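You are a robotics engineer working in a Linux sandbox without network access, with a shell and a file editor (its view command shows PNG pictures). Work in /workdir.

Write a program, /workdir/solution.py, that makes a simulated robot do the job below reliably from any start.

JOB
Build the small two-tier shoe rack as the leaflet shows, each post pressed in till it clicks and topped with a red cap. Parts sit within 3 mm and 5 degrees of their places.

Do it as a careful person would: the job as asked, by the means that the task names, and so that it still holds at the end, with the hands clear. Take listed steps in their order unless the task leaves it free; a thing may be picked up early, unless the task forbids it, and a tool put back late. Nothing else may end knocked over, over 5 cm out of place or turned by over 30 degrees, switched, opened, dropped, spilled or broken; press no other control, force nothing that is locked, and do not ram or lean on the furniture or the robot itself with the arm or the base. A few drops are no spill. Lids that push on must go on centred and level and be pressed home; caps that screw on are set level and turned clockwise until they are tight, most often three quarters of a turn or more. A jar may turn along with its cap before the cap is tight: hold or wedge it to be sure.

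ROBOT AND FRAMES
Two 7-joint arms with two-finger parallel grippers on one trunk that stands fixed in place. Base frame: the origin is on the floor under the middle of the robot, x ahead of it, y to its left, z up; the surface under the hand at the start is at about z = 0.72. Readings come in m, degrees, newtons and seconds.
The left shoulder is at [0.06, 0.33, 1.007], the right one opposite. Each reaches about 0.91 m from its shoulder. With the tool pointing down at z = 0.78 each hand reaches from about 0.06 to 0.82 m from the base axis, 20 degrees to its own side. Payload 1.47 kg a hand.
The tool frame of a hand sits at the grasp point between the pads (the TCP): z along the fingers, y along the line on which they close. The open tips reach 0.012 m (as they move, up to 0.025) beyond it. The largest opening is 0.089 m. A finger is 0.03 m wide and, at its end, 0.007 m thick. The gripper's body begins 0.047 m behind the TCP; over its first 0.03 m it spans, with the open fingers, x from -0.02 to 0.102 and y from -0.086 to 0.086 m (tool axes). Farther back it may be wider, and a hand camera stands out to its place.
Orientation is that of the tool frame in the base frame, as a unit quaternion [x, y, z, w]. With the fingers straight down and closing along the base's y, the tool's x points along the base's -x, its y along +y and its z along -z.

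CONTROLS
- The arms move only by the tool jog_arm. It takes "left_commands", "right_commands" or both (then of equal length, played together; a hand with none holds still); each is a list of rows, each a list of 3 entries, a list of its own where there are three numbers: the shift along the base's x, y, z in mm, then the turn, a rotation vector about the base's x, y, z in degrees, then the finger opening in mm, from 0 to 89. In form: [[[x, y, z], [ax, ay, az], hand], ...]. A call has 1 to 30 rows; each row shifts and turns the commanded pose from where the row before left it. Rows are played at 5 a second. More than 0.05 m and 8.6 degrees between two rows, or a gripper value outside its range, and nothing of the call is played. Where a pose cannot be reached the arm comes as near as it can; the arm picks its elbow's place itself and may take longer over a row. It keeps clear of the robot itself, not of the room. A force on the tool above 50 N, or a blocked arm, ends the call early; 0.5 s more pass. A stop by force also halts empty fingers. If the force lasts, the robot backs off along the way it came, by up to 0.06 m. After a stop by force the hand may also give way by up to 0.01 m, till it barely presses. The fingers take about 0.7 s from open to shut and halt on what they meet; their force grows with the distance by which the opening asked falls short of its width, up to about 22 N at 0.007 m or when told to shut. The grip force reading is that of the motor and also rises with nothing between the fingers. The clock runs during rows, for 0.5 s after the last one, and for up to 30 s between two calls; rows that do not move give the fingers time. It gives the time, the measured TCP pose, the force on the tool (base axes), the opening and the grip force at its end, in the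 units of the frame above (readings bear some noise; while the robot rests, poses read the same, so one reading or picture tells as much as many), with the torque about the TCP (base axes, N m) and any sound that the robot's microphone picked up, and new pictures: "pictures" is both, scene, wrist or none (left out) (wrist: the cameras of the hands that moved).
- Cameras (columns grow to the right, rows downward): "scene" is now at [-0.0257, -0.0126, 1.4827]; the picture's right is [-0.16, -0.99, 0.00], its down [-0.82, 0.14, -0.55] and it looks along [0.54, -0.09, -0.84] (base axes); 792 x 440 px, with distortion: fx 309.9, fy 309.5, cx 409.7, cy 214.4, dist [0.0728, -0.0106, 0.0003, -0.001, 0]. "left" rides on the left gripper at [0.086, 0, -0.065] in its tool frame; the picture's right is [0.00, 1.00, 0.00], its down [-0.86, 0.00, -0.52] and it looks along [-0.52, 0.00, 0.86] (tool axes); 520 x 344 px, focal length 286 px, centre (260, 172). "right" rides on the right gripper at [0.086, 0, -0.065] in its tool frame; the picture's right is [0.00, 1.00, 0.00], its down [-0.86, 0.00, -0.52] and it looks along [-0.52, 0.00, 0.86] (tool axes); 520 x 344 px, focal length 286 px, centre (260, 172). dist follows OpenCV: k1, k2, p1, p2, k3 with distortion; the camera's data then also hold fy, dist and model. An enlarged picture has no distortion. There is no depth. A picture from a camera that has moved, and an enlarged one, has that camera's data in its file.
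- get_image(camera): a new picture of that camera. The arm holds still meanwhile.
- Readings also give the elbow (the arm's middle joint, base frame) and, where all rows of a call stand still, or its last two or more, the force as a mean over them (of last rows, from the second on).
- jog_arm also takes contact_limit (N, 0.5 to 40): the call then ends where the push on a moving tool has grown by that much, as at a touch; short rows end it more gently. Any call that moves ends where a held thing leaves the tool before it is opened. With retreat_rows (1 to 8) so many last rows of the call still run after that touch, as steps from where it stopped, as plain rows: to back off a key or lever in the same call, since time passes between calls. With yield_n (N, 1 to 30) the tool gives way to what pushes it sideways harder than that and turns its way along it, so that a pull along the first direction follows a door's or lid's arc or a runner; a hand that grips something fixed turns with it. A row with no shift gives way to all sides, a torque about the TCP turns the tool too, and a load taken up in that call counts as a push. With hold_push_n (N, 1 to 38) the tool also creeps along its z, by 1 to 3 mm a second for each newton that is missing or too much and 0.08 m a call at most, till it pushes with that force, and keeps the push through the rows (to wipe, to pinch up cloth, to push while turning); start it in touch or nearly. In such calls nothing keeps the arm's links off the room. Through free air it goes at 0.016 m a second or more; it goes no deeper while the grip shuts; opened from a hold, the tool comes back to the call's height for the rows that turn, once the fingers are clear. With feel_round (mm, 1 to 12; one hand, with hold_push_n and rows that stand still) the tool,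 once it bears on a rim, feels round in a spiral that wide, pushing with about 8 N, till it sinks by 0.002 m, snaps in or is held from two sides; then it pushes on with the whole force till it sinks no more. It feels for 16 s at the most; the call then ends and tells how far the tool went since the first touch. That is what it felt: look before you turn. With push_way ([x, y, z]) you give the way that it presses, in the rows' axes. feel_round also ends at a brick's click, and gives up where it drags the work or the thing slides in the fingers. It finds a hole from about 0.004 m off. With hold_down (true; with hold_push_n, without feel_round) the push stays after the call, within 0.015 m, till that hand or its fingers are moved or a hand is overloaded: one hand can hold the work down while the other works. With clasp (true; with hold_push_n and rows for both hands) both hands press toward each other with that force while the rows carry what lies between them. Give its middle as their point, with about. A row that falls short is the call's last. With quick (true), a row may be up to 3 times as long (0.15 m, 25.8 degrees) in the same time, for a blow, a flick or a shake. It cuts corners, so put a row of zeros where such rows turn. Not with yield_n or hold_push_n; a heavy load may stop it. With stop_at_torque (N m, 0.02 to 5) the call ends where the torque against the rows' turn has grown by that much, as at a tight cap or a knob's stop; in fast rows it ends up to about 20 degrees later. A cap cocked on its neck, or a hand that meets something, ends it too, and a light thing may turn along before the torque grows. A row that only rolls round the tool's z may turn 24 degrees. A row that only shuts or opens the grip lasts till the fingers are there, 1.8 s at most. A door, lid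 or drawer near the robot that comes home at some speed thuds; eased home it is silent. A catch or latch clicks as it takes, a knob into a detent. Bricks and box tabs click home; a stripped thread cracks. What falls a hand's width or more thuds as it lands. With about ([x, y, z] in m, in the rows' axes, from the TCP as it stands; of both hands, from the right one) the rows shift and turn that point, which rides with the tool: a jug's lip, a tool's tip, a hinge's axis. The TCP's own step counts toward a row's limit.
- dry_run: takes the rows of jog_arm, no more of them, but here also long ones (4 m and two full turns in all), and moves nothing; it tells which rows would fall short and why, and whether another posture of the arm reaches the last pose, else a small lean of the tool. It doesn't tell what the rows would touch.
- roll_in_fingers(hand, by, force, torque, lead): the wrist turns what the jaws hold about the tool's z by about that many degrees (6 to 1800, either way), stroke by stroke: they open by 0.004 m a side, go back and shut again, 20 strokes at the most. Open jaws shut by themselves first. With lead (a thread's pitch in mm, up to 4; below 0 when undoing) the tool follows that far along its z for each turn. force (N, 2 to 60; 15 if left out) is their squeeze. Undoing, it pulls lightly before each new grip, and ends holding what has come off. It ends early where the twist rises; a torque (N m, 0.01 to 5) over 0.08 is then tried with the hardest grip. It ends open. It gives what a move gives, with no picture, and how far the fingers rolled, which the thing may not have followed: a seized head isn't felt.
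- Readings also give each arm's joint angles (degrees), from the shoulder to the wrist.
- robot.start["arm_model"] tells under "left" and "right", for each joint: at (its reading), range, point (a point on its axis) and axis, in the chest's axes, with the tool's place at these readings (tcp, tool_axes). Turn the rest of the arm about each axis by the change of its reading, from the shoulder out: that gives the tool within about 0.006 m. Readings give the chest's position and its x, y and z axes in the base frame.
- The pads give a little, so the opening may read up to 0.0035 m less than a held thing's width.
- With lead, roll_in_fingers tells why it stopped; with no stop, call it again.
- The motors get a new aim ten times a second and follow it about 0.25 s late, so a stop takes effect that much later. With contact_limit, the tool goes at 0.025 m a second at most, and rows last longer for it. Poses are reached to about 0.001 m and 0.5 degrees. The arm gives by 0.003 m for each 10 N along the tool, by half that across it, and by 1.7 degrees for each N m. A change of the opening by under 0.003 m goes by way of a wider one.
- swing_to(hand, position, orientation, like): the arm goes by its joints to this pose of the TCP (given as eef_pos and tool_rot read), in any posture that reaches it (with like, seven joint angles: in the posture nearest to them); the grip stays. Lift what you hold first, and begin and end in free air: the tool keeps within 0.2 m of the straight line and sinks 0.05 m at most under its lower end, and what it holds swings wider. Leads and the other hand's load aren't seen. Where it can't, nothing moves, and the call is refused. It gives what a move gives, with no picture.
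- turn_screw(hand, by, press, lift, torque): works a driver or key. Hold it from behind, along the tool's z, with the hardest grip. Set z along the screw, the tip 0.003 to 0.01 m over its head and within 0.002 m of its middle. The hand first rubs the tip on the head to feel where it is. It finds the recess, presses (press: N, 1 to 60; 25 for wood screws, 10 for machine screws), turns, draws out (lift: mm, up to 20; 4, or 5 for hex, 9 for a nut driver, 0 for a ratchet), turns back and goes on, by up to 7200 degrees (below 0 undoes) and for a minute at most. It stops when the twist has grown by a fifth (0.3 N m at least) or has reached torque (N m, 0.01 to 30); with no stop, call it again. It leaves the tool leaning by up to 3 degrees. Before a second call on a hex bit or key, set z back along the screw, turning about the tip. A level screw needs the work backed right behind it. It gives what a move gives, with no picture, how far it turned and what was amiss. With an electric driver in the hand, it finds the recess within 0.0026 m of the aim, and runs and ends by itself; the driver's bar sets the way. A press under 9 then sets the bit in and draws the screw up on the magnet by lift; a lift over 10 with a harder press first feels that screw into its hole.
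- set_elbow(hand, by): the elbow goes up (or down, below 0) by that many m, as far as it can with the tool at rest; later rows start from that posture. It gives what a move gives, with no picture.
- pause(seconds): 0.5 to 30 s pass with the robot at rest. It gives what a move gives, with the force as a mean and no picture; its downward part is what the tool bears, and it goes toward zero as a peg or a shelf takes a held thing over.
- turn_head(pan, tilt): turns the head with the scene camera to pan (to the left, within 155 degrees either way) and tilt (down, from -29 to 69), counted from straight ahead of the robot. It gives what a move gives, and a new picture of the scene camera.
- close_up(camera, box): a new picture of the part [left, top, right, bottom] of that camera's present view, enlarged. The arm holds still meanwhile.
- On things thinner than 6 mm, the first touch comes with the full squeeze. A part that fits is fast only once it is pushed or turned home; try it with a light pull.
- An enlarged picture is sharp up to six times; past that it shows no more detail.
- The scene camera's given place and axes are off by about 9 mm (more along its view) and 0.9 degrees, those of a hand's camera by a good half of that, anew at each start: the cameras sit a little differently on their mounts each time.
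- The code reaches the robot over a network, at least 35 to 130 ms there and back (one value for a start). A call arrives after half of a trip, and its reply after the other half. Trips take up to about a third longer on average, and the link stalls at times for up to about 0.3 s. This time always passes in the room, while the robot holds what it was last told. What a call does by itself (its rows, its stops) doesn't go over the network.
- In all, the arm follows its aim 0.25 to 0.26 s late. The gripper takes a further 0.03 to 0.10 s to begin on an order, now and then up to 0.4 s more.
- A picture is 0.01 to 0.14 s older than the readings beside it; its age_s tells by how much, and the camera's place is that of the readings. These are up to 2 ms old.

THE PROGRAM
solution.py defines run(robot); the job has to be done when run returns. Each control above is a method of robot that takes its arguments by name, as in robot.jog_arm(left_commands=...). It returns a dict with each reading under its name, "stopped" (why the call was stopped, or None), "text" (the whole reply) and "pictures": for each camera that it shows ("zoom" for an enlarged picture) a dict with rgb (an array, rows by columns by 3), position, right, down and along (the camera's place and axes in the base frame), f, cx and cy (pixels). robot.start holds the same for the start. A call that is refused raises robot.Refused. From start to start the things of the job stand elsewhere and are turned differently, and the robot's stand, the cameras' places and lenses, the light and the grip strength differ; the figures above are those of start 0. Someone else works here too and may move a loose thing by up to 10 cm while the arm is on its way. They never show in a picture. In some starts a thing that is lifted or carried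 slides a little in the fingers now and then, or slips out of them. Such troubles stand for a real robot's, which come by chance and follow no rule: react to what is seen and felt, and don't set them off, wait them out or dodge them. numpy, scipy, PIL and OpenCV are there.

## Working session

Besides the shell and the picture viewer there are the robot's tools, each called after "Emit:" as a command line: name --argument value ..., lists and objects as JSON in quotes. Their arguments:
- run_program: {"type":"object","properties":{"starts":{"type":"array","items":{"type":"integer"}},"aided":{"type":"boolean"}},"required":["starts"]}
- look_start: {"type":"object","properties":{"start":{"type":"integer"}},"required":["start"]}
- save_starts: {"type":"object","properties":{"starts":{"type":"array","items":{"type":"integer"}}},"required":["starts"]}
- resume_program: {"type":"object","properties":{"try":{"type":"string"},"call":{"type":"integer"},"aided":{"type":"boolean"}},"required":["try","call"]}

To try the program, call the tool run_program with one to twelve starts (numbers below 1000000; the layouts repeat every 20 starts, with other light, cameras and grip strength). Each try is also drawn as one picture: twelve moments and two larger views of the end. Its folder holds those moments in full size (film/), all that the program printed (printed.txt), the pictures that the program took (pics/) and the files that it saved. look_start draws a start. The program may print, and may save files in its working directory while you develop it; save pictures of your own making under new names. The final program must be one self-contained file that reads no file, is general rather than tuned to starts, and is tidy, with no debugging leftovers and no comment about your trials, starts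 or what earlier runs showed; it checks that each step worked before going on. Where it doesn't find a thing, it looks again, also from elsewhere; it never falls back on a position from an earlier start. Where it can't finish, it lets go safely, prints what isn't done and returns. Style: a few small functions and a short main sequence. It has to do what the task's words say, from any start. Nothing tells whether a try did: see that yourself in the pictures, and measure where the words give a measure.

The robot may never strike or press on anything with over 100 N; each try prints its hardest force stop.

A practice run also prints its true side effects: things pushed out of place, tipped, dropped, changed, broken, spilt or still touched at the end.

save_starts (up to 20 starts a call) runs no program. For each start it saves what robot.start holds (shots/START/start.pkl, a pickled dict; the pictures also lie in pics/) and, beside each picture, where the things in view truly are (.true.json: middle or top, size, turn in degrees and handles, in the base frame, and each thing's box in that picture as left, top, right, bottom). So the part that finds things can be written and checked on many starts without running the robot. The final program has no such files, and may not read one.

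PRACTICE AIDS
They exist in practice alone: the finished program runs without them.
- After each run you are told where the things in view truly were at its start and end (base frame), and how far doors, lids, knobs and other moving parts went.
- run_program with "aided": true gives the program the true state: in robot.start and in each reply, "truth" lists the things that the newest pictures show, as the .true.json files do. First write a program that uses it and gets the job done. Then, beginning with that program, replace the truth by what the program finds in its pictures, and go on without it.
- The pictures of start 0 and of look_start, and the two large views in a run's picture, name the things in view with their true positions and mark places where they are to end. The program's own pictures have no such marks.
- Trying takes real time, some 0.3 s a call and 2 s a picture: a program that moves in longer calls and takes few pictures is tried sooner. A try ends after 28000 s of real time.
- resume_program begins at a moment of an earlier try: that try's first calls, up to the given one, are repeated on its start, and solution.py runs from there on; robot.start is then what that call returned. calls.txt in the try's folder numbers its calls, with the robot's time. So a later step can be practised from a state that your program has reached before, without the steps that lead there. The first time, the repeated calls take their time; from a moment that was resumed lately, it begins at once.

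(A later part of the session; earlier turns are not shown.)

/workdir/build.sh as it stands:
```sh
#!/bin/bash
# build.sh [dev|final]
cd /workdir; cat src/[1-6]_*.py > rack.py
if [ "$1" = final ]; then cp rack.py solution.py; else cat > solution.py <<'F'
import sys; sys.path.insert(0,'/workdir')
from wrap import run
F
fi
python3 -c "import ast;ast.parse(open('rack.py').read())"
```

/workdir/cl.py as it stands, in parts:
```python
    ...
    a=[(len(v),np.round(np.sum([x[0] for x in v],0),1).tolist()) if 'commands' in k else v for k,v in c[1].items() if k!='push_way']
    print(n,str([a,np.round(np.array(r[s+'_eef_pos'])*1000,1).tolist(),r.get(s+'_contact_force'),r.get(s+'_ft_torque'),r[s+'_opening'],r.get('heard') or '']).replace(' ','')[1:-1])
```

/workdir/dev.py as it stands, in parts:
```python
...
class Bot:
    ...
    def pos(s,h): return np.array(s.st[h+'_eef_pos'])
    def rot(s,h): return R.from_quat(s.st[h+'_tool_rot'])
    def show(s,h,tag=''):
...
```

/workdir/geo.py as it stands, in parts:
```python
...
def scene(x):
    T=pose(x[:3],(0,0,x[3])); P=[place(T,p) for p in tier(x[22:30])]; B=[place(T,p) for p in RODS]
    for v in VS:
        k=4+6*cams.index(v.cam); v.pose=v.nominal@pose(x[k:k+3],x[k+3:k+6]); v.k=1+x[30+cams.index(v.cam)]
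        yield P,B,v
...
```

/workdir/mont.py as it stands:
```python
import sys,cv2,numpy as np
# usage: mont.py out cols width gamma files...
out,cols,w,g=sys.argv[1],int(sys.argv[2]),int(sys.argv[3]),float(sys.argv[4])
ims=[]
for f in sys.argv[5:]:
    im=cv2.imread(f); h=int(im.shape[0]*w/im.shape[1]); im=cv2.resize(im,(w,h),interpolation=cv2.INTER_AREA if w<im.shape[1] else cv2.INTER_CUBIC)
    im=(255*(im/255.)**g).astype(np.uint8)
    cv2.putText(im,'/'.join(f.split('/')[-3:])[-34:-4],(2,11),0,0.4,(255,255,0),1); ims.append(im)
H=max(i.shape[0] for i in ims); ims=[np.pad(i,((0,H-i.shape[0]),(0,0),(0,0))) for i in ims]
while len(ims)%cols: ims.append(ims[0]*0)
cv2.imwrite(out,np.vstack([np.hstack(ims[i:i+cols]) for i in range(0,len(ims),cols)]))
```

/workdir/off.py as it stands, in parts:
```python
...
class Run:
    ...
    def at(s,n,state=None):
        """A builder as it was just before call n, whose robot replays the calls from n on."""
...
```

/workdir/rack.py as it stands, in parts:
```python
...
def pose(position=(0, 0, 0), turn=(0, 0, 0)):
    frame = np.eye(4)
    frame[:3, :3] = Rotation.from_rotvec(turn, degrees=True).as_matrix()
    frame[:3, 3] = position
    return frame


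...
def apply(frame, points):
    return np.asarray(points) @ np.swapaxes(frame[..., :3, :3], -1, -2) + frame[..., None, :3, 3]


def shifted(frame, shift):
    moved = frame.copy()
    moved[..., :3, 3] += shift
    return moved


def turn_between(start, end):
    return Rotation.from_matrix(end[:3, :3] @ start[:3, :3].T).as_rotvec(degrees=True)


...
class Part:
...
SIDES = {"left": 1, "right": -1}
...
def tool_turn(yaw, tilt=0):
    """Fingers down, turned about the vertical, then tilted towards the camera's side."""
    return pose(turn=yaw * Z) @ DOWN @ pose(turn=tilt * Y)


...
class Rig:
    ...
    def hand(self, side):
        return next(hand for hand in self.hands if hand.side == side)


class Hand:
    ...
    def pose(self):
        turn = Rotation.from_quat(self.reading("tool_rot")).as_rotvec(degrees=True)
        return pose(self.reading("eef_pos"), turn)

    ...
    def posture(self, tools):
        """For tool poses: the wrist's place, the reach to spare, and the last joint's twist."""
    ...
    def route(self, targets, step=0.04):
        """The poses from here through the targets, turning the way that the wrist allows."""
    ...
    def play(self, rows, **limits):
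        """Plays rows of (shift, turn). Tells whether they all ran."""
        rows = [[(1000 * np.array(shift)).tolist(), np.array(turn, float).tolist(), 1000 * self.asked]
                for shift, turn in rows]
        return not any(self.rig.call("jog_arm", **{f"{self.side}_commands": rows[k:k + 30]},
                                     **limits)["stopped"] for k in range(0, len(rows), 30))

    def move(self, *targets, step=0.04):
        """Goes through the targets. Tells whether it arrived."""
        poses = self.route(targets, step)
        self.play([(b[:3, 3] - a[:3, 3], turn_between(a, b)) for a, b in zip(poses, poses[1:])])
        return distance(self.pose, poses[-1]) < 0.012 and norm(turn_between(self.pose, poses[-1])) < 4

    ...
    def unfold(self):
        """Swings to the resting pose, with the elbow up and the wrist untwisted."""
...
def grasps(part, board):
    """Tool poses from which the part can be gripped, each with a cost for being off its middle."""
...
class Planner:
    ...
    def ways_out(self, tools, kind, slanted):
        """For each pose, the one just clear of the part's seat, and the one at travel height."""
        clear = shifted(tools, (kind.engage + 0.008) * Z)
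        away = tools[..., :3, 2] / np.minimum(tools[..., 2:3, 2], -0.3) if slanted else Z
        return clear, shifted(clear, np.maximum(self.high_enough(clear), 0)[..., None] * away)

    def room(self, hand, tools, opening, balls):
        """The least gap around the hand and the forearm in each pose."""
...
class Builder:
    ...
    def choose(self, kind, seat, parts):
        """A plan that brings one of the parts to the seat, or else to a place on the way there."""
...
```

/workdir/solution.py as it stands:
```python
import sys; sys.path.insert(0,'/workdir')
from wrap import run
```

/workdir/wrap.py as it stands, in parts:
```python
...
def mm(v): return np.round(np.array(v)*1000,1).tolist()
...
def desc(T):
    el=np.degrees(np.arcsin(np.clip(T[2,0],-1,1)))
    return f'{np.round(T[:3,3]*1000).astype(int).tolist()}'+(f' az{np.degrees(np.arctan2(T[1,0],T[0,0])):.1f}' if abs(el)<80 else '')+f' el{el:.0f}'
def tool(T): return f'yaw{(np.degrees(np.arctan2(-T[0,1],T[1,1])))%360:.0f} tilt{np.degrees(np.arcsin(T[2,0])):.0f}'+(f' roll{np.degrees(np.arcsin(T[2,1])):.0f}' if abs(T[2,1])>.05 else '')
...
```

```bash
cd /workdir; cat > t8.py <<'F'
import pickle,glob,numpy as np
from rack import *
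rows=[]
for f in sorted(glob.glob('runs/01[1-8]*/calls.pkl')):
    try: C=pickle.load(open(f,'rb'))
    except Exception: continue
    for n,c in enumerate(C):
        if c[0]!='jog_arm' or not c[2]: continue
        s=[k for k in c[1] if 'commands' in k][0].split('_')[0]; r=c[2]; o='left' if s=='right' else 'right'
        T=pose(r[s+'_eef_pos'],Rotation.from_quat(r[s+'_tool_rot']).as_rotvec(degrees=True))
        sh=np.array([0.06,0.33*SIDES[o]])
        P=apply(T,[(0,0,0),(0.086,0,-.065),(0,0,-.247)])
        d=norm(P[:,:2]-sh,axis=1)
        t=r['text']; why='meet' if 'would meet' in t else ('oor' if 'out of reach' in t else '')
        rows.append((d.min(),why,f.split('/')[1],n,s,np.round(d,3).tolist(),np.round(T[:3,3],3).tolist(),t[t.find('would meet'):][:30] if why=='meet' else ''))
for r in rows:
    if r[1]: print(r[1:])
print()
for r in sorted(rows)[:25]:
    if not r[1]: print(r[1:])
F
./build.sh dev; python3 t8.py
```

```text
('meet', '016_start10', 9, 'left', [0.244, 0.169, 0.205], [0.199, -0.13, 0.99], 'would meet the other arm; shor')
('meet', '016_start10', 10, 'left', [0.244, 0.17, 0.206], [0.199, -0.129, 0.99], 'would meet the other arm; shor')
('meet', '016_start10', 18, 'left', [0.244, 0.169, 0.204], [0.199, -0.129, 0.988], 'would meet the other arm; shor')
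('meet', '016_start10', 19, 'left', [0.244, 0.169, 0.205], [0.199, -0.129, 0.987], 'would meet the other arm; shor')
('meet', '016_start10', 28, 'left', [0.242, 0.169, 0.203], [0.201, -0.134, 0.988], 'would meet the other arm; shor')
('meet', '016_start10', 37, 'left', [0.242, 0.169, 0.204], [0.2, -0.132, 0.988], 'would meet the other arm; shor')
('meet', '016_start10', 45, 'left', [0.243, 0.169, 0.204], [0.199, -0.131, 0.987], 'would meet the other arm; shor')
('meet', '016_start10', 46, 'left', [0.244, 0.17, 0.206], [0.2, -0.13, 0.987], 'would meet the other arm; shor')
('meet', '016_start10', 54, 'left', [0.244, 0.169, 0.204], [0.2, -0.13, 0.987], 'would meet the other arm; shor')
('meet', '016_start10', 55, 'left', [0.244, 0.169, 0.205], [0.2, -0.13, 0.987], 'would meet the other arm; shor')
('meet', '016_start10', 63, 'left', [0.244, 0.17, 0.206], [0.198, -0.129, 0.986], 'would meet the other arm; shor')
('meet', '016_start10', 64, 'left', [0.244, 0.17, 0.206], [0.199, -0.129, 0.986], 'would meet the other arm; shor')
('meet', '016_start10', 73, 'left', [0.242, 0.169, 0.203], [0.199, -0.132, 0.986], 'would meet the other arm; shor')
('meet', '016_start10', 81, 'left', [0.245, 0.171, 0.206], [0.198, -0.128, 0.988], 'would meet the other arm; shor')
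('meet', '016_start10', 82, 'left', [0.244, 0.17, 0.205], [0.198, -0.13, 0.988], 'would meet the other arm; shor')
('meet', '018_start28', 458, 'right', [0.199, 0.175, 0.213], [0.222, 0.214, 0.97], 'would meet the other arm; shor')
('meet', '018_start28', 466, 'right', [0.19, 0.117, 0.222], [0.189, 0.19, 0.971], 'would meet the other arm; shor')
('meet', '018_start28', 473, 'right', [0.206, 0.142, 0.259], [0.194, 0.174, 0.971], 'would meet the other arm; shor')
('meet', '018_start28', 481, 'right', [0.168, 0.098, 0.181], [0.188, 0.221, 0.969], 'would meet the other arm; shor')
('meet', '018_start28', 488, 'right', [0.198, 0.175, 0.21], [0.223, 0.217, 0.97], 'would meet the other arm; shor')

('', '018_start20', 404, 'left', [0.165, 0.088, 0.165], [0.222, -0.296, 0.968], '')
('', '016_start8', 41, 'left', [0.169, 0.096, 0.17], [0.228, -0.31, 1.007], '')
('', '018_start28', 41, 'left', [0.172, 0.098, 0.172], [0.231, -0.308, 1.007], '')
('', '016_start7', 41, 'left', [0.173, 0.1, 0.173], [0.232, -0.31, 1.004], '')
('', '016_start6', 479, 'right', [0.228, 0.144, 0.229], [0.239, 0.188, 0.97], '')
('', '016_start15', 74, 'left', [0.231, 0.148, 0.23], [0.279, -0.258, 1.006], '')
('', '011_start1', 71, 'left', [0.232, 0.148, 0.23], [0.281, -0.26, 1.005], '')
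('', '014_start1', 71, 'left', [0.232, 0.148, 0.23], [0.281, -0.26, 1.005], '')
('', '018_start28', 60, 'left', [0.236, 0.156, 0.236], [0.29, -0.276, 0.885], '')
('', '018_start28', 61, 'left', [0.237, 0.156, 0.236], [0.29, -0.275, 0.886], '')
('', '018_start28', 54, 'left', [0.237, 0.156, 0.237], [0.29, -0.274, 0.914], '')
('', '018_start28', 53, 'left', [0.237, 0.157, 0.237], [0.291, -0.277, 0.969], '')
('', '018_start28', 62, 'left', [0.238, 0.157, 0.237], [0.292, -0.274, 0.909], '')
('', '018_start28', 63, 'left', [0.237, 0.157, 0.238], [0.29, -0.274, 0.969], '')
('', '018_start28', 56, 'left', [0.238, 0.157, 0.238], [0.291, -0.274, 0.915], '')
('', '018_start28', 55, 'left', [0.238, 0.157, 0.238], [0.291, -0.274, 0.914], '')
('', '018_start28', 58, 'left', [0.238, 0.157, 0.238], [0.292, -0.274, 0.915], '')
('', '018_start28', 57, 'left', [0.238, 0.158, 0.24], [0.292, -0.275, 0.914], '')
('', '016_start14', 461, 'right', [0.246, 0.16, 0.246], [0.282, 0.225, 0.97], '')
('', '011_start18', 411, 'right', [0.225, 0.162, 0.225], [0.247, 0.203, 0.97], '')
('', '018_start20', 486, 'right', [0.245, 0.165, 0.246], [0.226, 0.15, 0.968], '')
('', '016_start10', 29, 'left', [0.24, 0.168, 0.202], [0.2, -0.134, 1.07], '')
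```

```bash
cd /workdir; cat > t9.py <<'F'
import pickle,glob,numpy as np
from rack import *
np.set_printoptions(legacy="1.25",suppress=True)
def fk(m,q):
    T=np.eye(4); pts=[]
    for i in range(7):
        p=np.array(m['point'][i]); pts.append(apply(T,[p])[0])
        T=T@pose(p)@pose(turn=(q[i]-m['at'][i])*np.array(m['axis'][i]))@pose(-p)
    pts.append(apply(T,[m['tcp']])[0]); return np.array(pts)+(0,0,1.007)
def seg(P): return np.vstack([np.linspace(a,b,20) for a,b in zip(P,P[1:])])
for name,n in [('016_start10',9),('016_start10',29),('018_start28',458),('018_start28',466),('018_start28',473),('018_start28',481),('018_start28',488),('018_start20',404),('016_start8',41),('018_start28',41),('016_start6',479)]:
    C=pickle.load(open(f'runs/{name}/calls.pkl','rb')); M=C[0][2]['arm_model']; r=C[n][2]
    P={s:fk(M[s],r[s+'_joint angles']) for s in SIDES}
    A,B=seg(P['left']),seg(P['right']); D=norm(A[:,None]-B,axis=-1); i,j=np.unravel_index(D.argmin(),D.shape)
    print(name,n,'meet' in r['text'],round(D.min(),3),i/20,j/20,A[i].round(2),B[j].round(2),r['left_joint angles'],r['right_joint angles'],r['left_opening'],r['right_opening'])
F
python3 t9.py
```

```text
016_start10 9 True 0.238 6.4 1.1 [ 0.19 -0.14  1.07] [ 0.05 -0.32  1.03] [49.9, 4.0, 28.4, 108.8, -12.1, 71.4, -74.3] [-20.8, -30.2, -28.3, 127.6, -13.8, 79.8, 16.6] 0.0887 0.0888
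016_start10 29 False 0.247 6.9 1.1 [ 0.2  -0.14  1.08] [ 0.05 -0.32  1.03] [50.4, 3.7, 28.7, 96.2, -11.4, 83.7, -78.7] [-20.6, -29.9, -27.7, 124.3, -13.3, 82.8, 16.4] 0.0887 0.0888
018_start28 458 True 0.2 0.0 6.75 [0.06 0.33 1.01] [0.22 0.21 1.  ] [-25.4, -28.6, -24.9, 127.4, -11.7, 79.3, 14.8] [-53.3, -23.5, 118.2, 102.1, 24.5, 60.1, -25.2] 0.0883 0.0887
018_start28 466 True 0.194 0.0 6.9 [0.06 0.33 1.01] [0.19 0.19 0.98] [-25.4, -28.6, -24.9, 127.3, -11.7, 79.4, 14.8] [35.0, 9.6, 41.9, 109.4, -2.9, 56.3, -41.7] 0.0883 0.0887
018_start28 473 True 0.209 0.0 6.95 [0.06 0.33 1.01] [0.19 0.17 0.97] [-25.4, -28.6, -24.9, 127.3, -11.6, 79.4, 14.8] [82.6, 8.3, -13.3, 107.5, 16.4, 63.4, -87.4] 0.0883 0.0887
018_start28 481 True 0.17 0.0 6.75 [0.06 0.33 1.01] [0.19 0.22 1.  ] [-25.4, -28.6, -24.9, 127.4, -11.6, 79.3, 14.8] [52.6, 17.6, 27.3, 97.2, -7.1, 64.0, -34.8] 0.0883 0.0887
018_start28 488 True 0.2 0.0 6.75 [0.06 0.33 1.01] [0.22 0.21 1.  ] [-25.4, -28.6, -24.9, 127.3, -11.6, 79.4, 14.8] [30.3, 19.7, 49.5, 101.0, -18.4, 59.3, 2.9] 0.0883 0.0887
018_start20 404 False 0.165 6.7 0.0 [ 0.22 -0.3   1.01] [ 0.06 -0.33  1.01] [50.4, 44.9, 45.0, 62.6, -30.1, 83.6, -60.2] [-32.8, -27.7, -19.0, 127.8, -8.7, 78.8, 11.8] 0.0886 0.0886
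016_start8 41 False 0.169 6.95 0.0 [ 0.23 -0.31  1.01] [ 0.06 -0.33  1.01] [52.8, 57.2, 65.9, 42.3, -51.0, 100.0, -58.9] [-21.3, -29.7, -27.7, 127.4, -13.6, 79.9, 16.7] 0.0888 0.0888
018_start28 41 False 0.172 6.95 0.0 [ 0.23 -0.31  1.01] [ 0.06 -0.33  1.01] [51.0, 56.6, 66.7, 44.6, -51.0, 99.0, -58.4] [-21.4, -30.0, -27.6, 127.6, -13.8, 79.7, 16.8] 0.089 0.0889
016_start6 479 False 0.228 0.0 6.7 [0.06 0.33 1.01] [0.24 0.19 1.01] [-21.1, -30.1, -28.0, 127.6, -13.7, 79.8, 16.7] [54.2, 15.8, 19.1, 97.5, -5.4, 67.7, -74.8] 0.0888 0.0888
```

```bash
cd /workdir; ls runs/017_start28 runs/017_start28/film | head -40; cat runs/017_start28/printed.txt; ls runs/018_start28 | sed -n '1,200p' | grep -E '_(5[0-9][0-9])_' | tr '\n' ' '; cat shots/8/pics/*scene.true.json | head -c 1500
```

```text
runs/017_start28:
calls.txt
film
film.png
pics
printed.txt
solution.py

runs/017_start28/film:
00_0s.png
01_44s.png
02_85s.png
03_136s.png
04_191s.png
05_265s.png
06_332s.png
07_459s.png
08_634s.png
09_784s.png
10_916s.png
11_1026s.png
Trying again: a post is not where it was.
Trying again: the arm was stopped on its way.
Trying again: the arm was stopped on its way.
Trying again: the arm was stopped on its way.
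Trying again: the arm was stopped on its way.
Trying again: the fingers did not get down beside a cap.
Trying again: the arm was stopped on its way.
Trying again: the arm was stopped on its way.
Trying again: the fingers did not get down beside a cap.
Trying again: the fingers did not get down beside a cap.
Trying again: the fingers did not get down beside a cap.
Trying again: the fingers did not get down beside a cap.
Trying again: the fingers did not get down beside a cap.
Trying again: the fingers did not get down beside a cap.
Trying again: the fingers did not get down beside a cap.
Trying again: the fingers did not get down beside a cap.
Stopped: the fingers did not get down beside a cap.
Not fitted: 1 cap(s)
dbg_503_last0.jpg dbg_511_held0.jpg dbg_511_held1.jpg dbg_525_conf0.jpg dbg_525_conf1.jpg dbg_525_fol0.jpg dbg_525_fol1.jpg dbg_529_look0.jpg dbg_529_look1.jpg dbg_536_last0.jpg dbg_543_survey0.jpg dbg_544_survey0.jpg dbg_548_look0.jpg dbg_548_look1.jpg dbg_555_last0.jpg dbg_563_held0.jpg dbg_563_held1.jpg dbg_580_conf0.jpg dbg_580_conf1.jpg {"time_s": 0.0, "things": [{"name": "notched rail", "centre": [0.41, -0.14, 0.742], "size": [0.027, 0.237, 0.022], "yaw": -90.0, "tilt": 0, "foot_top_z": [0.731, 0.753], "box": [472, 167, 488, 253]}, {"name": "notched rail", "centre": [0.41, -0.205, 0.742], "size": [0.027, 0.237, 0.022], "yaw": 90.0, "tilt": 0, "foot_top_z": [0.731, 0.753], "box": [496, 169, 517, 255]}, {"name": "steel rod", "centre": [0.39, 0.286, 0.747], "size": [0.285, 0.013, 0.013], "yaw": 0.0, "tilt": 11, "foot_top_z": [0.74, 0.755], "box": [292, 158, 323, 258]}, {"name": "steel rod", "centre": [0.39, 0.336, 0.747], "size": [0.285, 0.013, 0.013], "yaw": 0.0, "tilt": 11, "foot_top_z": [0.74, 0.755], "box": [271, 156, 304, 257]}, {"name": "steel rod", "centre":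 [0.39, 0.386, 0.747], "size": [0.285, 0.013, 0.013], "yaw": 0.0, "tilt": 11, "foot_top_z": [0.74, 0.755], "box": [248, 155, 286, 255]}, {"name": "steel rod", "centre": [0.39, 0.436, 0.747], "size": [0.285, 0.013, 0.013], "yaw": 0.0, "tilt": 11, "foot_top_z": [0.74, 0.755], "box": [226, 154, 267, 254]}, {"name": "red end cap", "centre": [0.227, 0.155, 0.742], "size": [0.024, 0.024, 0.023], "yaw": -1.0, "tilt": 0, "foot_top_z": [0.731, 0.754], "box": [346, 263, 358, 276]}, {"name": "red end cap", "centre": [0.252, 0.061, 0.742], "size": [0.024, 0.024, 0.023], "yaw": 152.0, "tilt": 0, "foot_top_z": [0.731, 0.754], "box": [389, 256, 399, 268]}, {"name": "red end cap", "centre": [0.251, 0.006, 0.742], "size": [0.024, 0.024, 0.023], "yaw": -5.0, "tilt": 0
```

```bash
cd /workdir; python3 mont.py m.jpg 3 520 0.7 runs/018_start28/v/526_zoom.jpg runs/018_start28/v/527_zoom.jpg runs/018_start28/v/529_zoom.jpg runs/018_start28/v/546_zoom.jpg runs/018_start28/v/548_zoom.jpg runs/018_start28/v/543_zoom.jpg 2>&1 | tail -1; ls runs/018_start28/v | awk -F_ '$1>520 && $1<560' | tr '\n' ' '; python3 - <<'F'
import json,glob
for s in range(20):
    t=json.load(open(glob.glob(f'/workdir/shots/{s}/pics/*scene.true.json')[0]))['things']
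    import numpy as np
    tier=[x for x in t if 'tier' in x['name']]
    if s==0: print([x['name'] for x in t])
    if not tier: continue
    c=np.array(tier[0]['centre']); a=np.radians(tier[0]['yaw']); R=np.array([[np.cos(a),np.sin(a)],[-np.sin(a),np.cos(a)]])
    f=lambda n:[np.round(R@(np.array(x['centre'])-c)[:2]*1000).astype(int).tolist() for x in t if n in x['name']]
    print(s,c[:2],tier[0]['yaw'],'P',f('post'),'C',f('cap'))
F
```

```text
AttributeError: 'NoneType' object has no attribute 'shape'
524_zoom.jpg 525_zoom.jpg 527_zoom.jpg 529_zoom.jpg 536_zoom.jpg 542_zoom.jpg 543_zoom.jpg 544_zoom.jpg 546_zoom.jpg 548_zoom.jpg 555_zoom.jpg ['notched rail', 'notched rail', 'steel rod', 'steel rod', 'steel rod', 'steel rod', 'red end cap', 'red end cap', 'red end cap', 'red end cap', 'round post', 'round post', 'round post', 'round post', 'lower tier', 'shoe rack work board']
0 [ 0.47 -0.03] -90.0 P [[345, -130], [345, -60], [345, 10], [345, 80]] C [[3, -195], [-137, -166], [80, -156], [219, -172]]
1 [0.47 0.12] -90.0 P [[345, -130], [345, -60], [345, 10], [345, 80]] C [[-124, -178], [-183, -180], [19, -179], [398, -83]]
2 [ 0.47 -0.03] -90.0 P [[345, -130], [345, -60], [345, 10], [345, 80]] C [[40, -165], [-172, -156], [271, -183], [199, 28]]
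3 [0.47 0.02] -90.0 P [[345, -130], [345, -60], [345, 10], [345, 80]] C [[-137, -155], [272, -191], [127, -170], [207, -179]]
4 [0.47 0.07] -90.0 P [[345, -130], [345, -60], [345, 10], [345, 80]] C [[-179, -118], [-25, -175], [130, -194], [209, 34]]
5 [0.52 0.02] -90.0 P [[345, -130], [345, -60], [345, 10], [345, 80]] C [[-98, -189], [-174, -184], [0, -151], [132, -173]]
6 [ 0.47 -0.03] -90.0 P [[345, -130], [345, -60], [345, 10], [345, 80]] C [[-91, -187], [253, -166], [-174, -153], [155, -183]]
7 [0.42 0.07] -90.0 P [[345, -130], [345, -60], [345, 10], [345, 80]] C [[217, -188], [-141, -179], [298, -130], [38, -154]]
8 [0.42 0.07] -90.0 P [[345, -130], [345, -60], [345, 10], [345, 80]] C [[-85, -193], [9, -168], [64, -169], [389, -122]]
9 [0.62 0.02] -90.0 P [[345, -130], [345, -60], [345, 10], [345, 80]] C [[173, -175], [86, -161], [-79, -167], [-177, -184]]
10 [0.42 0.02] -90.0 P [[345, -130], [345, -60], [345, 10], [345, 80]] C [[-432, -29], [86, -175], [-180, -112], [-112, -191]]
11 [0.42 0.02] -90.0 P [[345, -130], [345, -60], [345, 10], [345, 80]] C [[-47, -162], [-159, -172], [-100, -192], [218, -183]]
12 [0.42 0.02] -90.0 P [[345, -130], [345, -60], [345, 10], [345, 80]] C [[145, -178], [-5, -183], [229, -193], [42, -196]]
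13 [0.62 0.02] -90.0 P [[345, -130], [345, -60], [345, 10], [345, 80]] C [[-42, -147], [199, -191], [5, -184], [106, -175]]
14 [0.52 0.02] -90.0 P [[345, -130], [345, -60], [345, 10], [345, 80]] C [[-178, 90], [-38, -192], [276, -191], [-157, -165]]
15 [0.47 0.12] -90.0 P [[345, -130], [345, -60], [345, 10], [345, 80]] C [[-175, -182], [-80, -188], [-183, -124], [275, -190]]
16 [0.52 0.07] -90.0 P [[345, -130], [345, -60], [345, 10], [345, 80]] C [[-79, -167], [62, -164], [17, -185], [246, -160]]
17 [0.52 0.02] -90.0 P [[345, -130], [345, -60], [345, 10], [345, 80]] C [[154, -157], [59, -164], [-78, -151], [243, -184]]
18 [0.52 0.02] -90.0 P [[345, -130], [345, -60], [345, 10], [345, 80]] C [[-181, -1], [-183, -182], [347, -178], [58, -169]]
19 [0.47 0.07] -90.0 P [[345, -130], [345, -60], [345, 10], [345, 80]] C [[-120, -196], [-20, -169], [130, -189], [260, -176]]
```

```bash
cd /workdir; V=runs/018_start28/v; python3 mont.py m.jpg 3 520 0.7 $V/527_zoom.jpg $V/529_zoom.jpg $V/536_zoom.jpg $V/546_zoom.jpg $V/543_zoom.jpg $V/544_zoom.jpg
```

```text
(no output)
```

View /workdir/m.jpg

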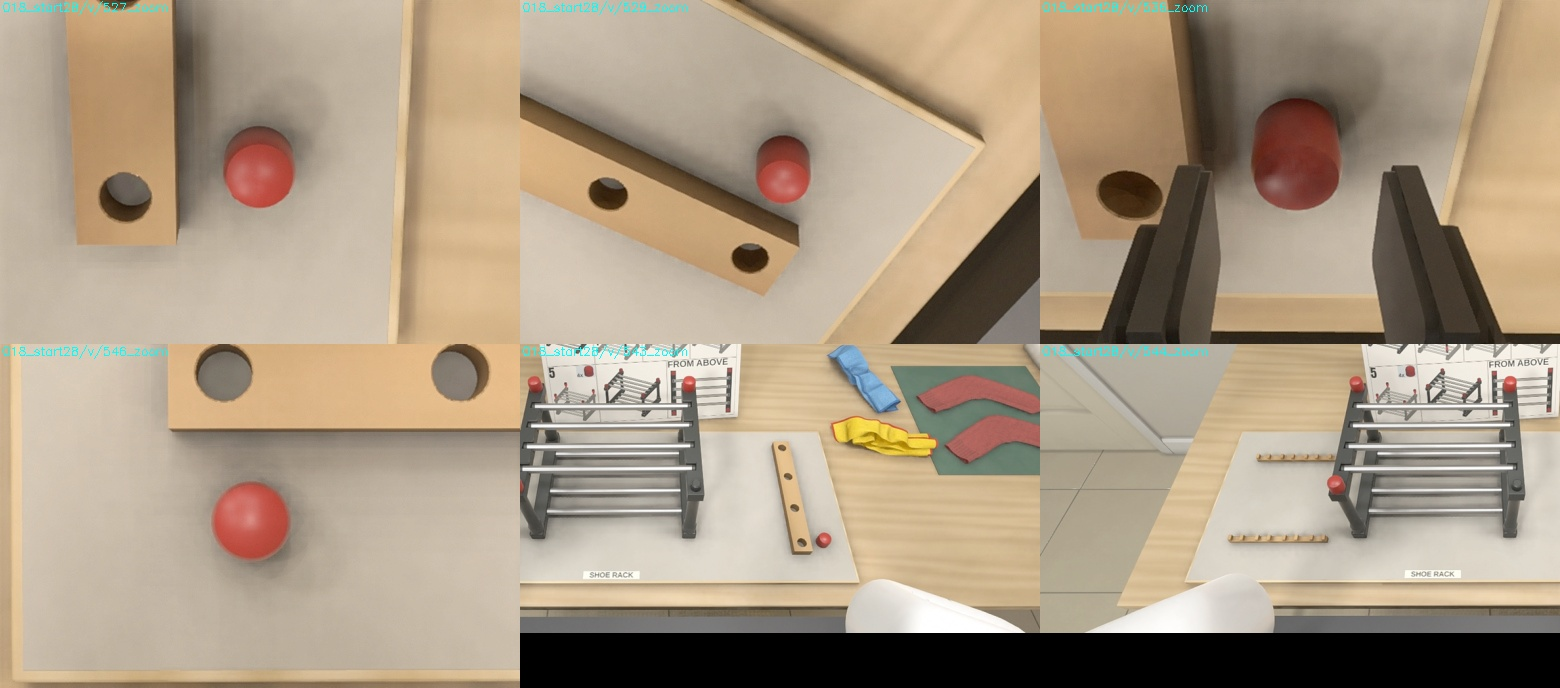

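```bash
cd /workdir; cat runs/017_start25/printed.txt; ls runs/017_start25/pics | grep -v json | tr '\n' ' ' | head -c 3000; echo; grep -n '' runs/017_start25/calls.txt | sed -n '175,235p' | cut -c1-140
```

```text
Trying again: a rail has moved.
Trying again: no rail was found that can be taken.
Trying again: no rail was found that can be taken.
Trying again: no rail was found that can be taken.
Trying again: no rail was found that can be taken.
Trying again: no rail was found that can be taken.
Trying again: no rail was found that can be taken.
Trying again: no rail was found that can be taken.
Stopped: no rail was found that can be taken.
Not fitted: 1 rail(s), 4 rod(s), 4 cap(s)
000_left.png 000_right.png 000_scene.png 006_scene.png 007_zoom.png 008_zoom.png 009_zoom.png 013_zoom.png 015_zoom.png 018_zoom.png 020_zoom.png 023_zoom.png 028_zoom.png 031_zoom.png 033_zoom.png 035_zoom.png 038_zoom.png 044_zoom.png 045_zoom.png 046_zoom.png 047_zoom.png 051_zoom.png 055_zoom.png 063_zoom.png 071_zoom.png 072_zoom.png 073_zoom.png 088_zoom.png 089_zoom.png 094_zoom.png 096_zoom.png 104_zoom.png 111_zoom.png 112_zoom.png 113_zoom.png 128_zoom.png 129_zoom.png 131_zoom.png 134_zoom.png 138_zoom.png 145_zoom.png 146_zoom.png 147_zoom.png 161_zoom.png 162_zoom.png 165_zoom.png 167_zoom.png 174_zoom.png 181_zoom.png 182_zoom.png 183_zoom.png 197_zoom.png 198_zoom.png 202_zoom.png 203_zoom.png 204_zoom.png 206_zoom.png 208_zoom.png 216_zoom.png 222_zoom.png 223_zoom.png 225_zoom.png 239_zoom.png 240_zoom.png 242_zoom.png 244_zoom.png 252_zoom.png 255_zoom.png 256_zoom.png 257_zoom.png 258_zoom.png 259_zoom.png 260_zoom.png 261_zoom.png 262_zoom.png 263_zoom.png 264_zoom.png 265_zoom.png 266_zoom.png 267_zoom.png 269_zoom.png 270_zoom.png 271_zoom.png 272_zoom.png 273_zoom.png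 274_zoom.png 275_zoom.png 276_zoom.png 277_zoom.png 278_zoom.png 279_zoom.png 
175:175 269.0 s close_up
176:176 273.8 s jog_arm
177:177 273.9 s close_up
178:178 277.1 s jog_arm
179:179 277.2 s close_up
180:180 279.9 s jog_arm
181:181 281.9 s jog_arm
182:182 282.7 s jog_arm
183:183 283.5 s jog_arm
184:184 284.3 s jog_arm
185:185 285.1 s jog_arm
186:186 285.2 s close_up
187:187 288.1 s jog_arm
188:188 289.5 s jog_arm
189:189 291.3 s jog_arm
190:190 293.3 s jog_arm
191:191 296.4 s jog_arm
192:192 296.6 s close_up
193:193 296.8 s close_up
194:194 297.0 s close_up
195:195 298.6 s jog_arm
196:196 299.6 s jog_arm
197:197 300.4 s jog_arm
198:198 301.2 s jog_arm
199:199 302.0 s jog_arm
200:200 305.2 s jog_arm
201:201 308.8 s jog_arm
202:202 310.6 s jog_arm
203:203 311.4 s jog_arm
204:204 313.1 s jog_arm
205:205 314.5 s jog_arm
206:206 316.1 s jog_arm
207:207 316.2 s close_up
208:208 316.4 s close_up
209:209 320.2 s jog_arm
210:210 320.4 s close_up
211:211 322.9 s jog_arm
212:212 323.0 s close_up
213:213 324.4 s jog_arm
214:214 326.4 s jog_arm
215:215 327.2 s jog_arm
216:216 328.0 s jog_arm
217:217 328.8 s jog_arm
218:218 329.7 s jog_arm
219:219 329.8 s close_up
220:220 332.0 s jog_arm
221:221 336.4 s jog_arm
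222:222 336.6 s close_up
223:223 336.8 s close_up
224:224 338.0 s close_up
225:225 340.2 s close_up
226:226 340.5 s close_up
227:227 340.7 s close_up
228:228 343.1 s close_up
229:229 343.3 s close_up
230:230 343.6 s close_up
231:231 346.0 s close_up
232:232 346.3 s close_up
233:233 346.5 s close_up
234:234 348.8 s close_up
235:235 349.1 s close_up
```

```bash
cd /workdir; V=runs/017_start25/pics; python3 mont.py m.jpg 2 790 0.8 $V/203_zoom.png $V/256_zoom.png $V/252_zoom.png $V/279_zoom.png
```

```text
(no output)
```

View /workdir/m.jpg

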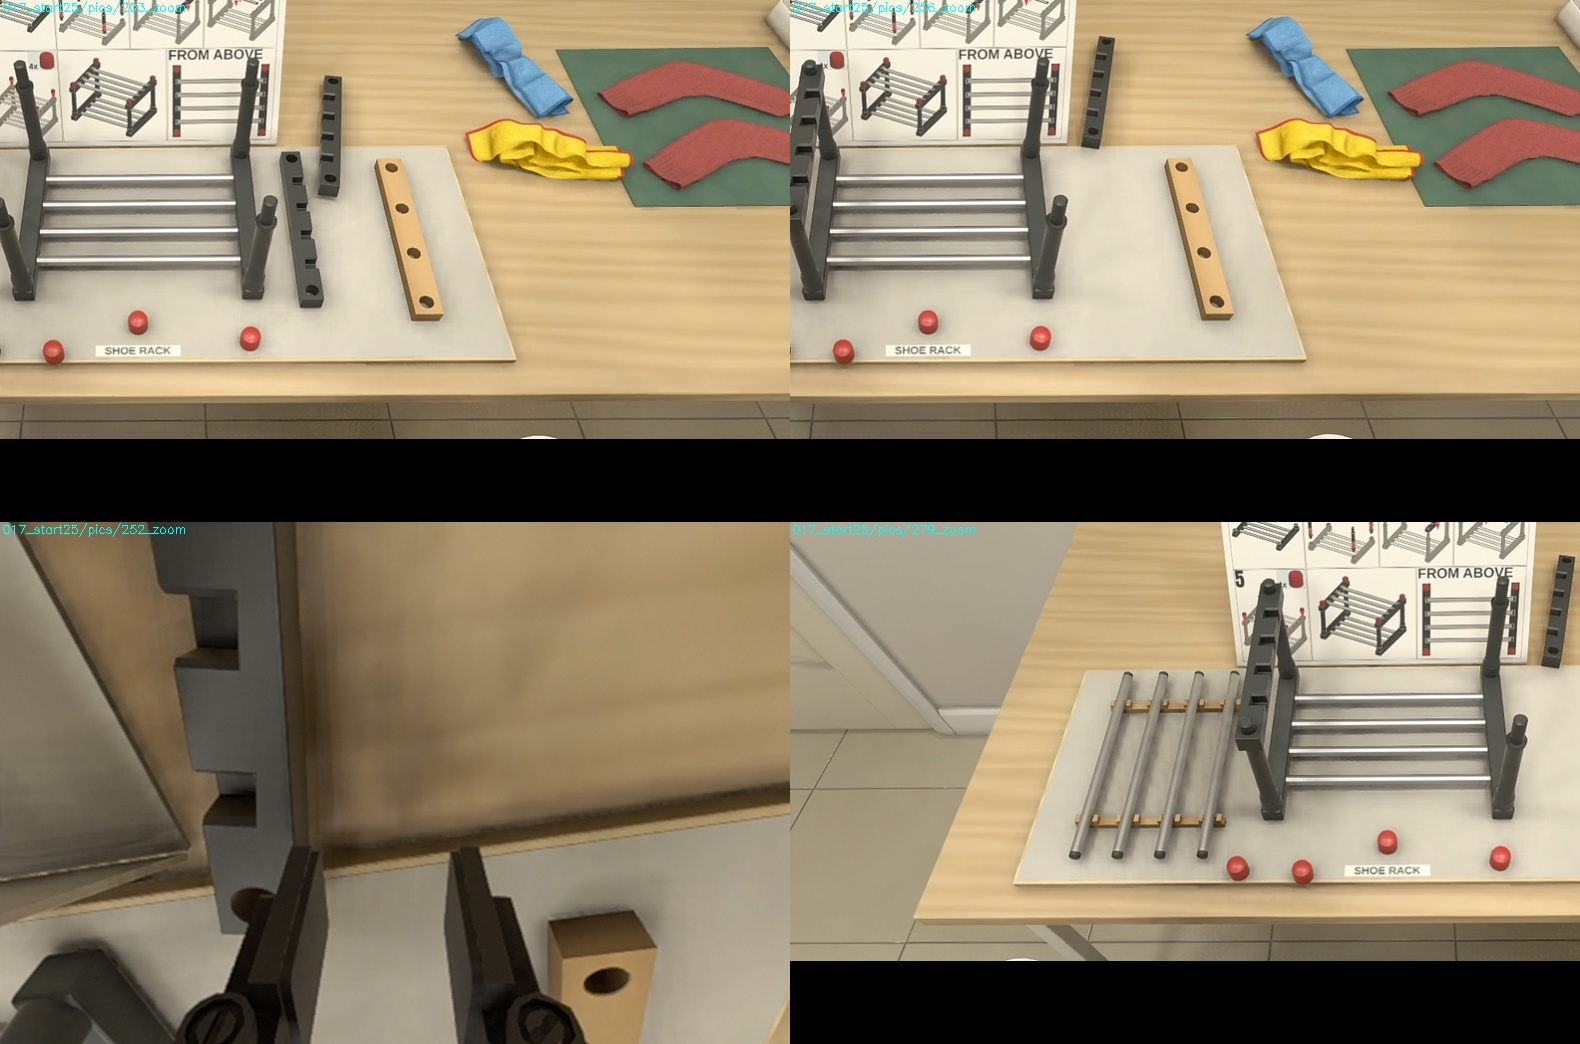

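```bash
cd /workdir; for d in runs/01[1-8]*; do echo -n "$d: "; grep -h 'Trying\|Stopped' $d/printed.txt | sed 's/Trying again: //' | sort | uniq -c | tr -s ' ' | tr '\n' ';'; echo; done | grep ': ..' | cut -c6-220; grep -h -A4 'has moved\|not where' runs/01[1-8]*/log.txt | grep 'survey.*-[a-z]' | cut -c1-150
```

```text
011_start1:  1 a cap has moved.;
011_start5:  2 a rail is not in the fingers.;
011_start9:  1 Stopped: it found no way there; nothing moved.; 1 a rod is not in the fingers.; 2 the rod cannot be brought to its place as it is held.;
015_start2:  1 Stopped: the cameras do not agree on the rack.; 8 the cameras do not agree on the rack.;
015_start3:  1 a rail has moved.;
015_start4:  1 a rail has moved.;
016_start10:  1 Stopped: the arm was stopped on its way.; 8 the arm was stopped on its way.;
016_start12:  1 a cap is not in the fingers.; 1 a rail is not in the fingers.;
016_start13:  1 a post is not where it was.; 3 the rack is not to be seen.;
016_start8:  2 the fingers met something beside a cap.;
017_start20:  1 a cap is not in the fingers.; 3 the arm was stopped on its way.; 1 the hand did not get where it should.;
017_start21:  3 the arm was stopped on its way.;
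017_start22:  1 a rail has moved.; 1 the arm was stopped on its way.;
017_start25:  1 Stopped: no rail was found that can be taken.; 1 a rail has moved.; 7 no rail was found that can be taken.;
017_start28:  1 Stopped: the fingers did not get down beside a cap.; 1 a post is not where it was.; 6 the arm was stopped on its way.; 9 the fingers did not get down beside a cap.;
017_start32:  1 a post is not where it was.; 2 the arm was stopped on its way.;
018_start20:  1 a cap has moved.;
018_start28:  1 a post is not where it was.; 5 the arm was stopped on its way.; 1 the fingers did not get down beside a cap.;
379  550 survey scene +cap[301,186] -cap[291,101] missing [0, 0, 0, 0]
183  251 survey scene +rail[493,-197]-1 -rail[460,-255]0 missing [0, 0, 0, 0]
193  310 survey scene +rail[400,-216]0 -rail[463,-211]0 missing [0, 0, 0, 0]
416  591 survey scene +cap[327,-299] -cap[299,-249] missing [0, 0, 0, 0]
```

```bash
cd /workdir; cat > t10.py <<'F'
from off import *
R=Run('018_start25'); 
for n,c in enumerate(R.C):
    if c[3] and len(c[3]['built'])==5: break
b=R.at(n+25); B=b.bench; print(n,[(p.kind.name,desc(p.pose)) for p in B.loose if p.kind is RAIL],B.built,desc(B.leaflet),desc(B.rack))
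b.load=None; B.built=B.built[:5]
B.loose=[p for p in B.loose if p.kind is not RAIL]
p=Part(RAIL,pose((0.767,-0.236,0.737),-12*Z)); B.loose.append(p)
tools,_=grasps(p,B.board); h=b.rig.hand('right')
balls=B.balls(but=p)
for t in tools:
    out=[]
    for sl in (False,True):
        clear,high=b.planner.ways_out(t[None],RAIL,sl)
        st=np.array([t,clear[0],(2*clear[0]+high[0])/3,(clear[0]+2*high[0])/3,high[0]])
        out.append((mm(h.posture(st)[1].min()),mm(b.planner.room(h,st,RAIL.opening,balls).min())))
    print(tool(t),mm(t[:3,3]),out)
try: print(b.choose(RAIL,1,[p]))
except Setback: pass
F
python3 t10.py
```

```text
210 [] [(post, 0), (post, 1), (post, 2), (post, 3), (rail, 0)] [668, 33, 724] az0.3 el-29 [520, 22, 731] az-0.0 el0
yaw348 tilt-0 [767.0, -236.0, 757.5] [(-22.0, -18.9), (-22.0, -18.9)]
yaw348 tilt-0 [786.6, -240.2, 757.5] [(-39.9, -15.7), (-39.9, -15.7)]
yaw348 tilt-0 [747.4, -231.8, 757.5] [(-4.1, -22.2), (-4.1, -22.2)]
yaw348 tilt12 [769.6, -236.6, 760.1] [(-75.8, -15.7), (-108.4, -15.7)]
yaw348 tilt12 [789.2, -240.7, 760.1] [(-94.0, -12.5), (-126.7, -9.3)]
yaw348 tilt12 [750.1, -232.4, 760.1] [(-57.7, -20.0), (-90.1, -20.0)]
yaw348 tilt24 [772.2, -237.1, 761.5] [(-127.1, -15.7), (-196.5, -6.5)]
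yaw348 tilt24 [791.7, -241.3, 761.5] [(-145.5, -9.3), (-215.1, 7.2)]
yaw348 tilt24 [752.6, -232.9, 761.5] [(-108.8, -15.7), (-177.9, -12.0)]
yaw348 tilt-12 [764.4, -235.4, 760.1] [(30.3, -22.2), (60.5, -22.2)]
yaw348 tilt-12 [783.9, -239.6, 760.1] [(12.5, -18.9), (41.8, -18.9)]
yaw348 tilt-12 [744.8, -231.3, 760.1] [(47.9, -25.4), (79.1, -25.4)]
yaw348 tilt-24 [761.8, -234.9, 761.5] [(80.4, -25.4), (102.7, -25.4)]
yaw348 tilt-24 [781.4, -239.1, 761.5] [(62.7, -22.2), (84.2, -22.2)]
yaw348 tilt-24 [742.3, -230.7, 761.5] [(98.0, -28.6), (121.1, -28.6)]
yaw168 tilt-0 [767.0, -236.0, 757.5] [(-22.0, -18.9), (-22.0, -18.9)]
yaw168 tilt-0 [786.6, -240.2, 757.5] [(-39.9, -15.7), (-39.9, -15.7)]
yaw168 tilt-0 [747.4, -231.8, 757.5] [(-4.1, -22.2), (-4.1, -22.2)]
yaw168 tilt12 [764.4, -235.4, 760.1] [(30.3, -22.2), (60.5, -22.2)]
yaw168 tilt12 [783.9, -239.6, 760.1] [(12.5, -18.9), (41.8, -18.9)]
yaw168 tilt12 [744.8, -231.3, 760.1] [(47.9, -25.4), (79.1, -25.4)]
yaw168 tilt24 [761.8, -234.9, 761.5] [(80.4, -25.4), (102.7, -25.4)]
yaw168 tilt24 [781.4, -239.1, 761.5] [(62.7, -22.2), (84.2, -22.2)]
yaw168 tilt24 [742.3, -230.7, 761.5] [(98.0, -28.6), (121.1, -28.6)]
yaw168 tilt-12 [769.6, -236.6, 760.1] [(-75.8, -15.7), (-108.4, -15.7)]
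yaw168 tilt-12 [789.2, -240.7, 760.1] [(-94.0, -12.5), (-126.7, -9.3)]
yaw168 tilt-12 [750.1, -232.4, 760.1] [(-57.7, -20.0), (-90.1, -20.0)]
yaw168 tilt-24 [772.2, -237.1, 761.5] [(-127.1, -15.7), (-196.5, -6.5)]
yaw168 tilt-24 [791.7, -241.3, 761.5] [(-145.5, -9.3), (-215.1, 7.2)]
yaw168 tilt-24 [752.6, -232.9, 761.5] [(-108.8, -15.7), (-177.9, -12.0)]
  0    0 SETBACK no rail was found that can be taken
```

```bash
cd /workdir; cat > solution.py <<'F'
import sys; sys.path.insert(0,'/workdir')
from rack import *
import re
def run(robot):
    b=Builder(robot)
    for hand in b.rig.hands:
        here=hand.pose
        hand.move(shifted(here,(min(0.4-here[0,3],0),0,max(1.07-here[2,3],0)))); hand.unfold()
    first=True
    for hand in b.rig.hands:
        for z in (0.97,0.76):
          for yaw,tilt in ((180,0),(90,0),(270,0),(0,0),(180,30),(90,30),(270,30),(0,30),(0,-12)):
            out=[]
            for y in (-0.33,-0.27,-0.2,-0.1,0,0.1,0.2,0.33):
                y*=hand.sign
                s=shifted(tool_turn(yaw,tilt),(0.38,y,z))
                poses=hand.route([shifted(hand.pose,(0.15,0,0)),s],0.3)
                poses=[poses[0]]+list(poses[1:][::-1][::max(1,len(poses)//5)][::-1])
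                n0=len(poses)-1
                poses+= [shifted(s,(-0.015*k,0,0)) for k in range(1,19)]
                rows=[[(1000*(q[:3,3]-p[:3,3])).tolist(),turn_between(p,q).tolist(),89] for p,q in zip(poses,poses[1:])]
                try: t=robot.dry_run(**{hand.side+'_commands':rows})['text']
                except robot.Refused as e: out.append('R'); print(e); continue
                if first: print(n0,t); first=False
                m=[(int(a),w) for a,w in re.findall(r'row (\d+)[^a-z]*([a-z][^;)\n]*)',t) if int(a)>=n0]
                out.append('ok' if not m else f"{0.38-0.015*(m[0][0]-n0):.2f}{'O' if 'other' in m[0][1] else 'M' if 'meet' in m[0][1] else 'j'}")
            print(hand.side,z,yaw,tilt,*out)
F
```

```text
(no output)
```

Emit:
run_program --starts '[8]'

```text
start 8: the program ran to its end; ended at 41 s after 292 calls; force stops 0; side effects: none; picture: runs/019_start8/film.png
truly, at the start (base frame, m): notched rail middle [0.41, -0.14, 0.742], turned -90.0 degrees; notched rail middle [0.41, -0.205, 0.742], turned 90.0 degrees; steel rod middle [0.39, 0.286, 0.747], turned 0.0 degrees; steel rod middle [0.39, 0.336, 0.747], turned 0.0 degrees; steel rod middle [0.39, 0.386, 0.747], turned 0.0 degrees; steel rod middle [0.39, 0.436, 0.747], turned 0.0 degrees; red end cap middle [0.227, 0.155, 0.742], turned -1.0 degrees; red end cap middle [0.252, 0.061, 0.742], turned 152.0 degrees; red end cap middle [0.251, 0.006, 0.742], turned -5.0 degrees; red end cap middle [0.298, -0.319, 0.742], turned 162.0 degrees; round post middle [0.29, -0.275, 0.813], turned -90.0 degrees; round post middle [0.36, -0.275, 0.813], turned -90.0 degrees; round post middle [0.43, -0.275, 0.813], turned -90.0 degrees; round post middle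 [0.5, -0.275, 0.813], turned -90.0 degrees; leaflet middle [0.683, 0.02, 0.853], turned -86.0 degrees; lower tier middle [0.42, 0.07, 0.752], turned -90.0 degrees
truly, at the end (base frame, m): notched rail middle [0.41, -0.14, 0.742], turned -90.0 degrees; notched rail middle [0.41, -0.205, 0.742], turned 90.0 degrees; steel rod middle [0.39, 0.286, 0.747], turned 0.0 degrees; steel rod middle [0.39, 0.336, 0.747], turned 0.0 degrees; steel rod middle [0.39, 0.386, 0.747], turned 0.0 degrees; steel rod middle [0.39, 0.436, 0.747], turned 0.0 degrees; red end cap middle [0.227, 0.155, 0.742], turned -1.0 degrees; red end cap middle [0.252, 0.061, 0.742], turned 152.0 degrees; red end cap middle [0.251, 0.006, 0.742], turned -5.0 degrees; red end cap middle [0.298, -0.319, 0.742], turned 162.0 degrees; round post middle [0.29, -0.275, 0.813], turned -90.0 degrees; round post middle [0.36, -0.275, 0.813], turned -90.0 degrees; round post middle [0.43, -0.275, 0.813], turned -90.0 degrees; round post middle [0.5, -0.275, 0.813], turned -90.0 degrees; yellow duster middle [0.535, -0.498, 0.74], its own corners [[0.58, -0.402, 0.73], [0.55, -0.488, 0.72], [0.507, -0.59, 0.729], [0.526, -0.608, 0.747]], 19% lying open
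5 left hand would fall short: row 5, 6, 7, 8, 9, 10, 11, 12, 21, 22, 23 (row 5: the arm is stretched; short by 0.054 m and 3.0 degrees; no clear posture reaches the last pose from here)
left 0.97 180 0 0.38j 0.17O 0.17O ok ok ok ok 0.16M
left 0.97 90 0 0.38j 0.20O 0.20O 0.11O ok ok ok 0.20M
left 0.97 270 0 0.38j 0.20O 0.18O ok ok ok 0.11M 0.20M
left 0.97 0 0 0.38j 0.22O 0.22O ok ok ok ok 0.22M
left 0.97 180 30 0.23O 0.23O 0.22O ok ok ok 0.12M 0.23j
left 0.97 90 30 0.22O 0.22O 0.17O ok ok ok 0.12M 0.20M
left 0.97 270 30 ok 0.38j 0.38j 0.12O ok ok ok 0.18M
left 0.97 0 30 0.38j 0.38j 0.16O ok ok ok ok 0.12M
left 0.97 0 -12 0.38j 0.24O 0.23O ok ok ok 0.12M 0.24M
left 0.76 180 0 0.38j 0.17O 0.16O ok ok ok 0.17j 0.23j
left 0.76 90 0 0.38j 0.18O 0.16O ok ok ok 0.17j 0.23M
left 0.76 270 0 0.38j 0.18O 0.16O ok ok ok 0.18M 0.23j
left 0.76 0 0 0.38j 0.20M 0.16O ok ok ok 0.17M 0.23M
left 0.76 180 30 0.29O 0.29O 0.28O 0.16M 0.16M 0.16M 0.23M 0.29M
left 0.76 90 30 0.20M 0.20M 0.20M 0.20M 0.20M 0.20M 0.22j 0.22M
left 0.76 270 30 0.38j 0.38j 0.38j 0.20M 0.20M 0.18M 0.20M 0.20M
left 0.76 0 30 0.38j 0.38j 0.16M 0.16M 0.16M 0.16M 0.16M 0.17M
left 0.76 0 -12 0.24M 0.23O 0.20O ok ok ok 0.22M 0.28j
right 0.97 180 0 0.38j 0.17O 0.17O ok ok ok ok 0.16M
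right 0.97 90 0 0.38j 0.20O 0.18O ok ok ok 0.12M 0.20M
right 0.97 270 0 0.38j 0.20O 0.18O 0.11O ok ok ok 0.20M
right 0.97 0 0 0.38j 0.22O 0.22O ok ok ok ok 0.22M
right 0.97 180 30 0.23O 0.23O 0.22O ok ok ok 0.14M 0.23j
right 0.97 90 30 ok 0.38j 0.38j 0.12O ok ok ok 0.18M
right 0.97 270 30 0.22O 0.22O 0.16O ok ok ok 0.12M 0.18M
right 0.97 0 30 0.38j 0.38j 0.16O ok ok ok ok 0.12M
right 0.97 0 -12 0.38j 0.24O 0.23O ok ok ok 0.11M 0.24M
right 0.76 180 0 0.38j 0.17O 0.16O ok ok ok 0.17M 0.23j
right 0.76 90 0 0.38j 0.18O 0.16O ok ok ok 0.18M 0.23j
right 0.76 270 0 0.38j 0.17O 0.16O ok ok ok 0.17M 0.23M
right 0.76 0 0 0.38j 0.20M 0.16O ok ok ok 0.17M 0.23M
right 0.76 180 30 0.29O 0.29O 0.28O 0.16M 0.16M 0.16M 0.23M 0.29M
right 0.76 90 30 0.38j 0.38j 0.38j 0.20M 0.20M 0.18M 0.20M 0.20M
right 0.76 270 30 0.20M 0.20M 0.20M 0.20M 0.20M 0.20M 0.22j 0.22M
right 0.76 0 30 0.38j 0.38j 0.16M 0.16M 0.16M 0.16M 0.16M 0.17M
right 0.76 0 -12 0.24M 0.23O 0.20O ok ok ok 0.22M 0.28M
```

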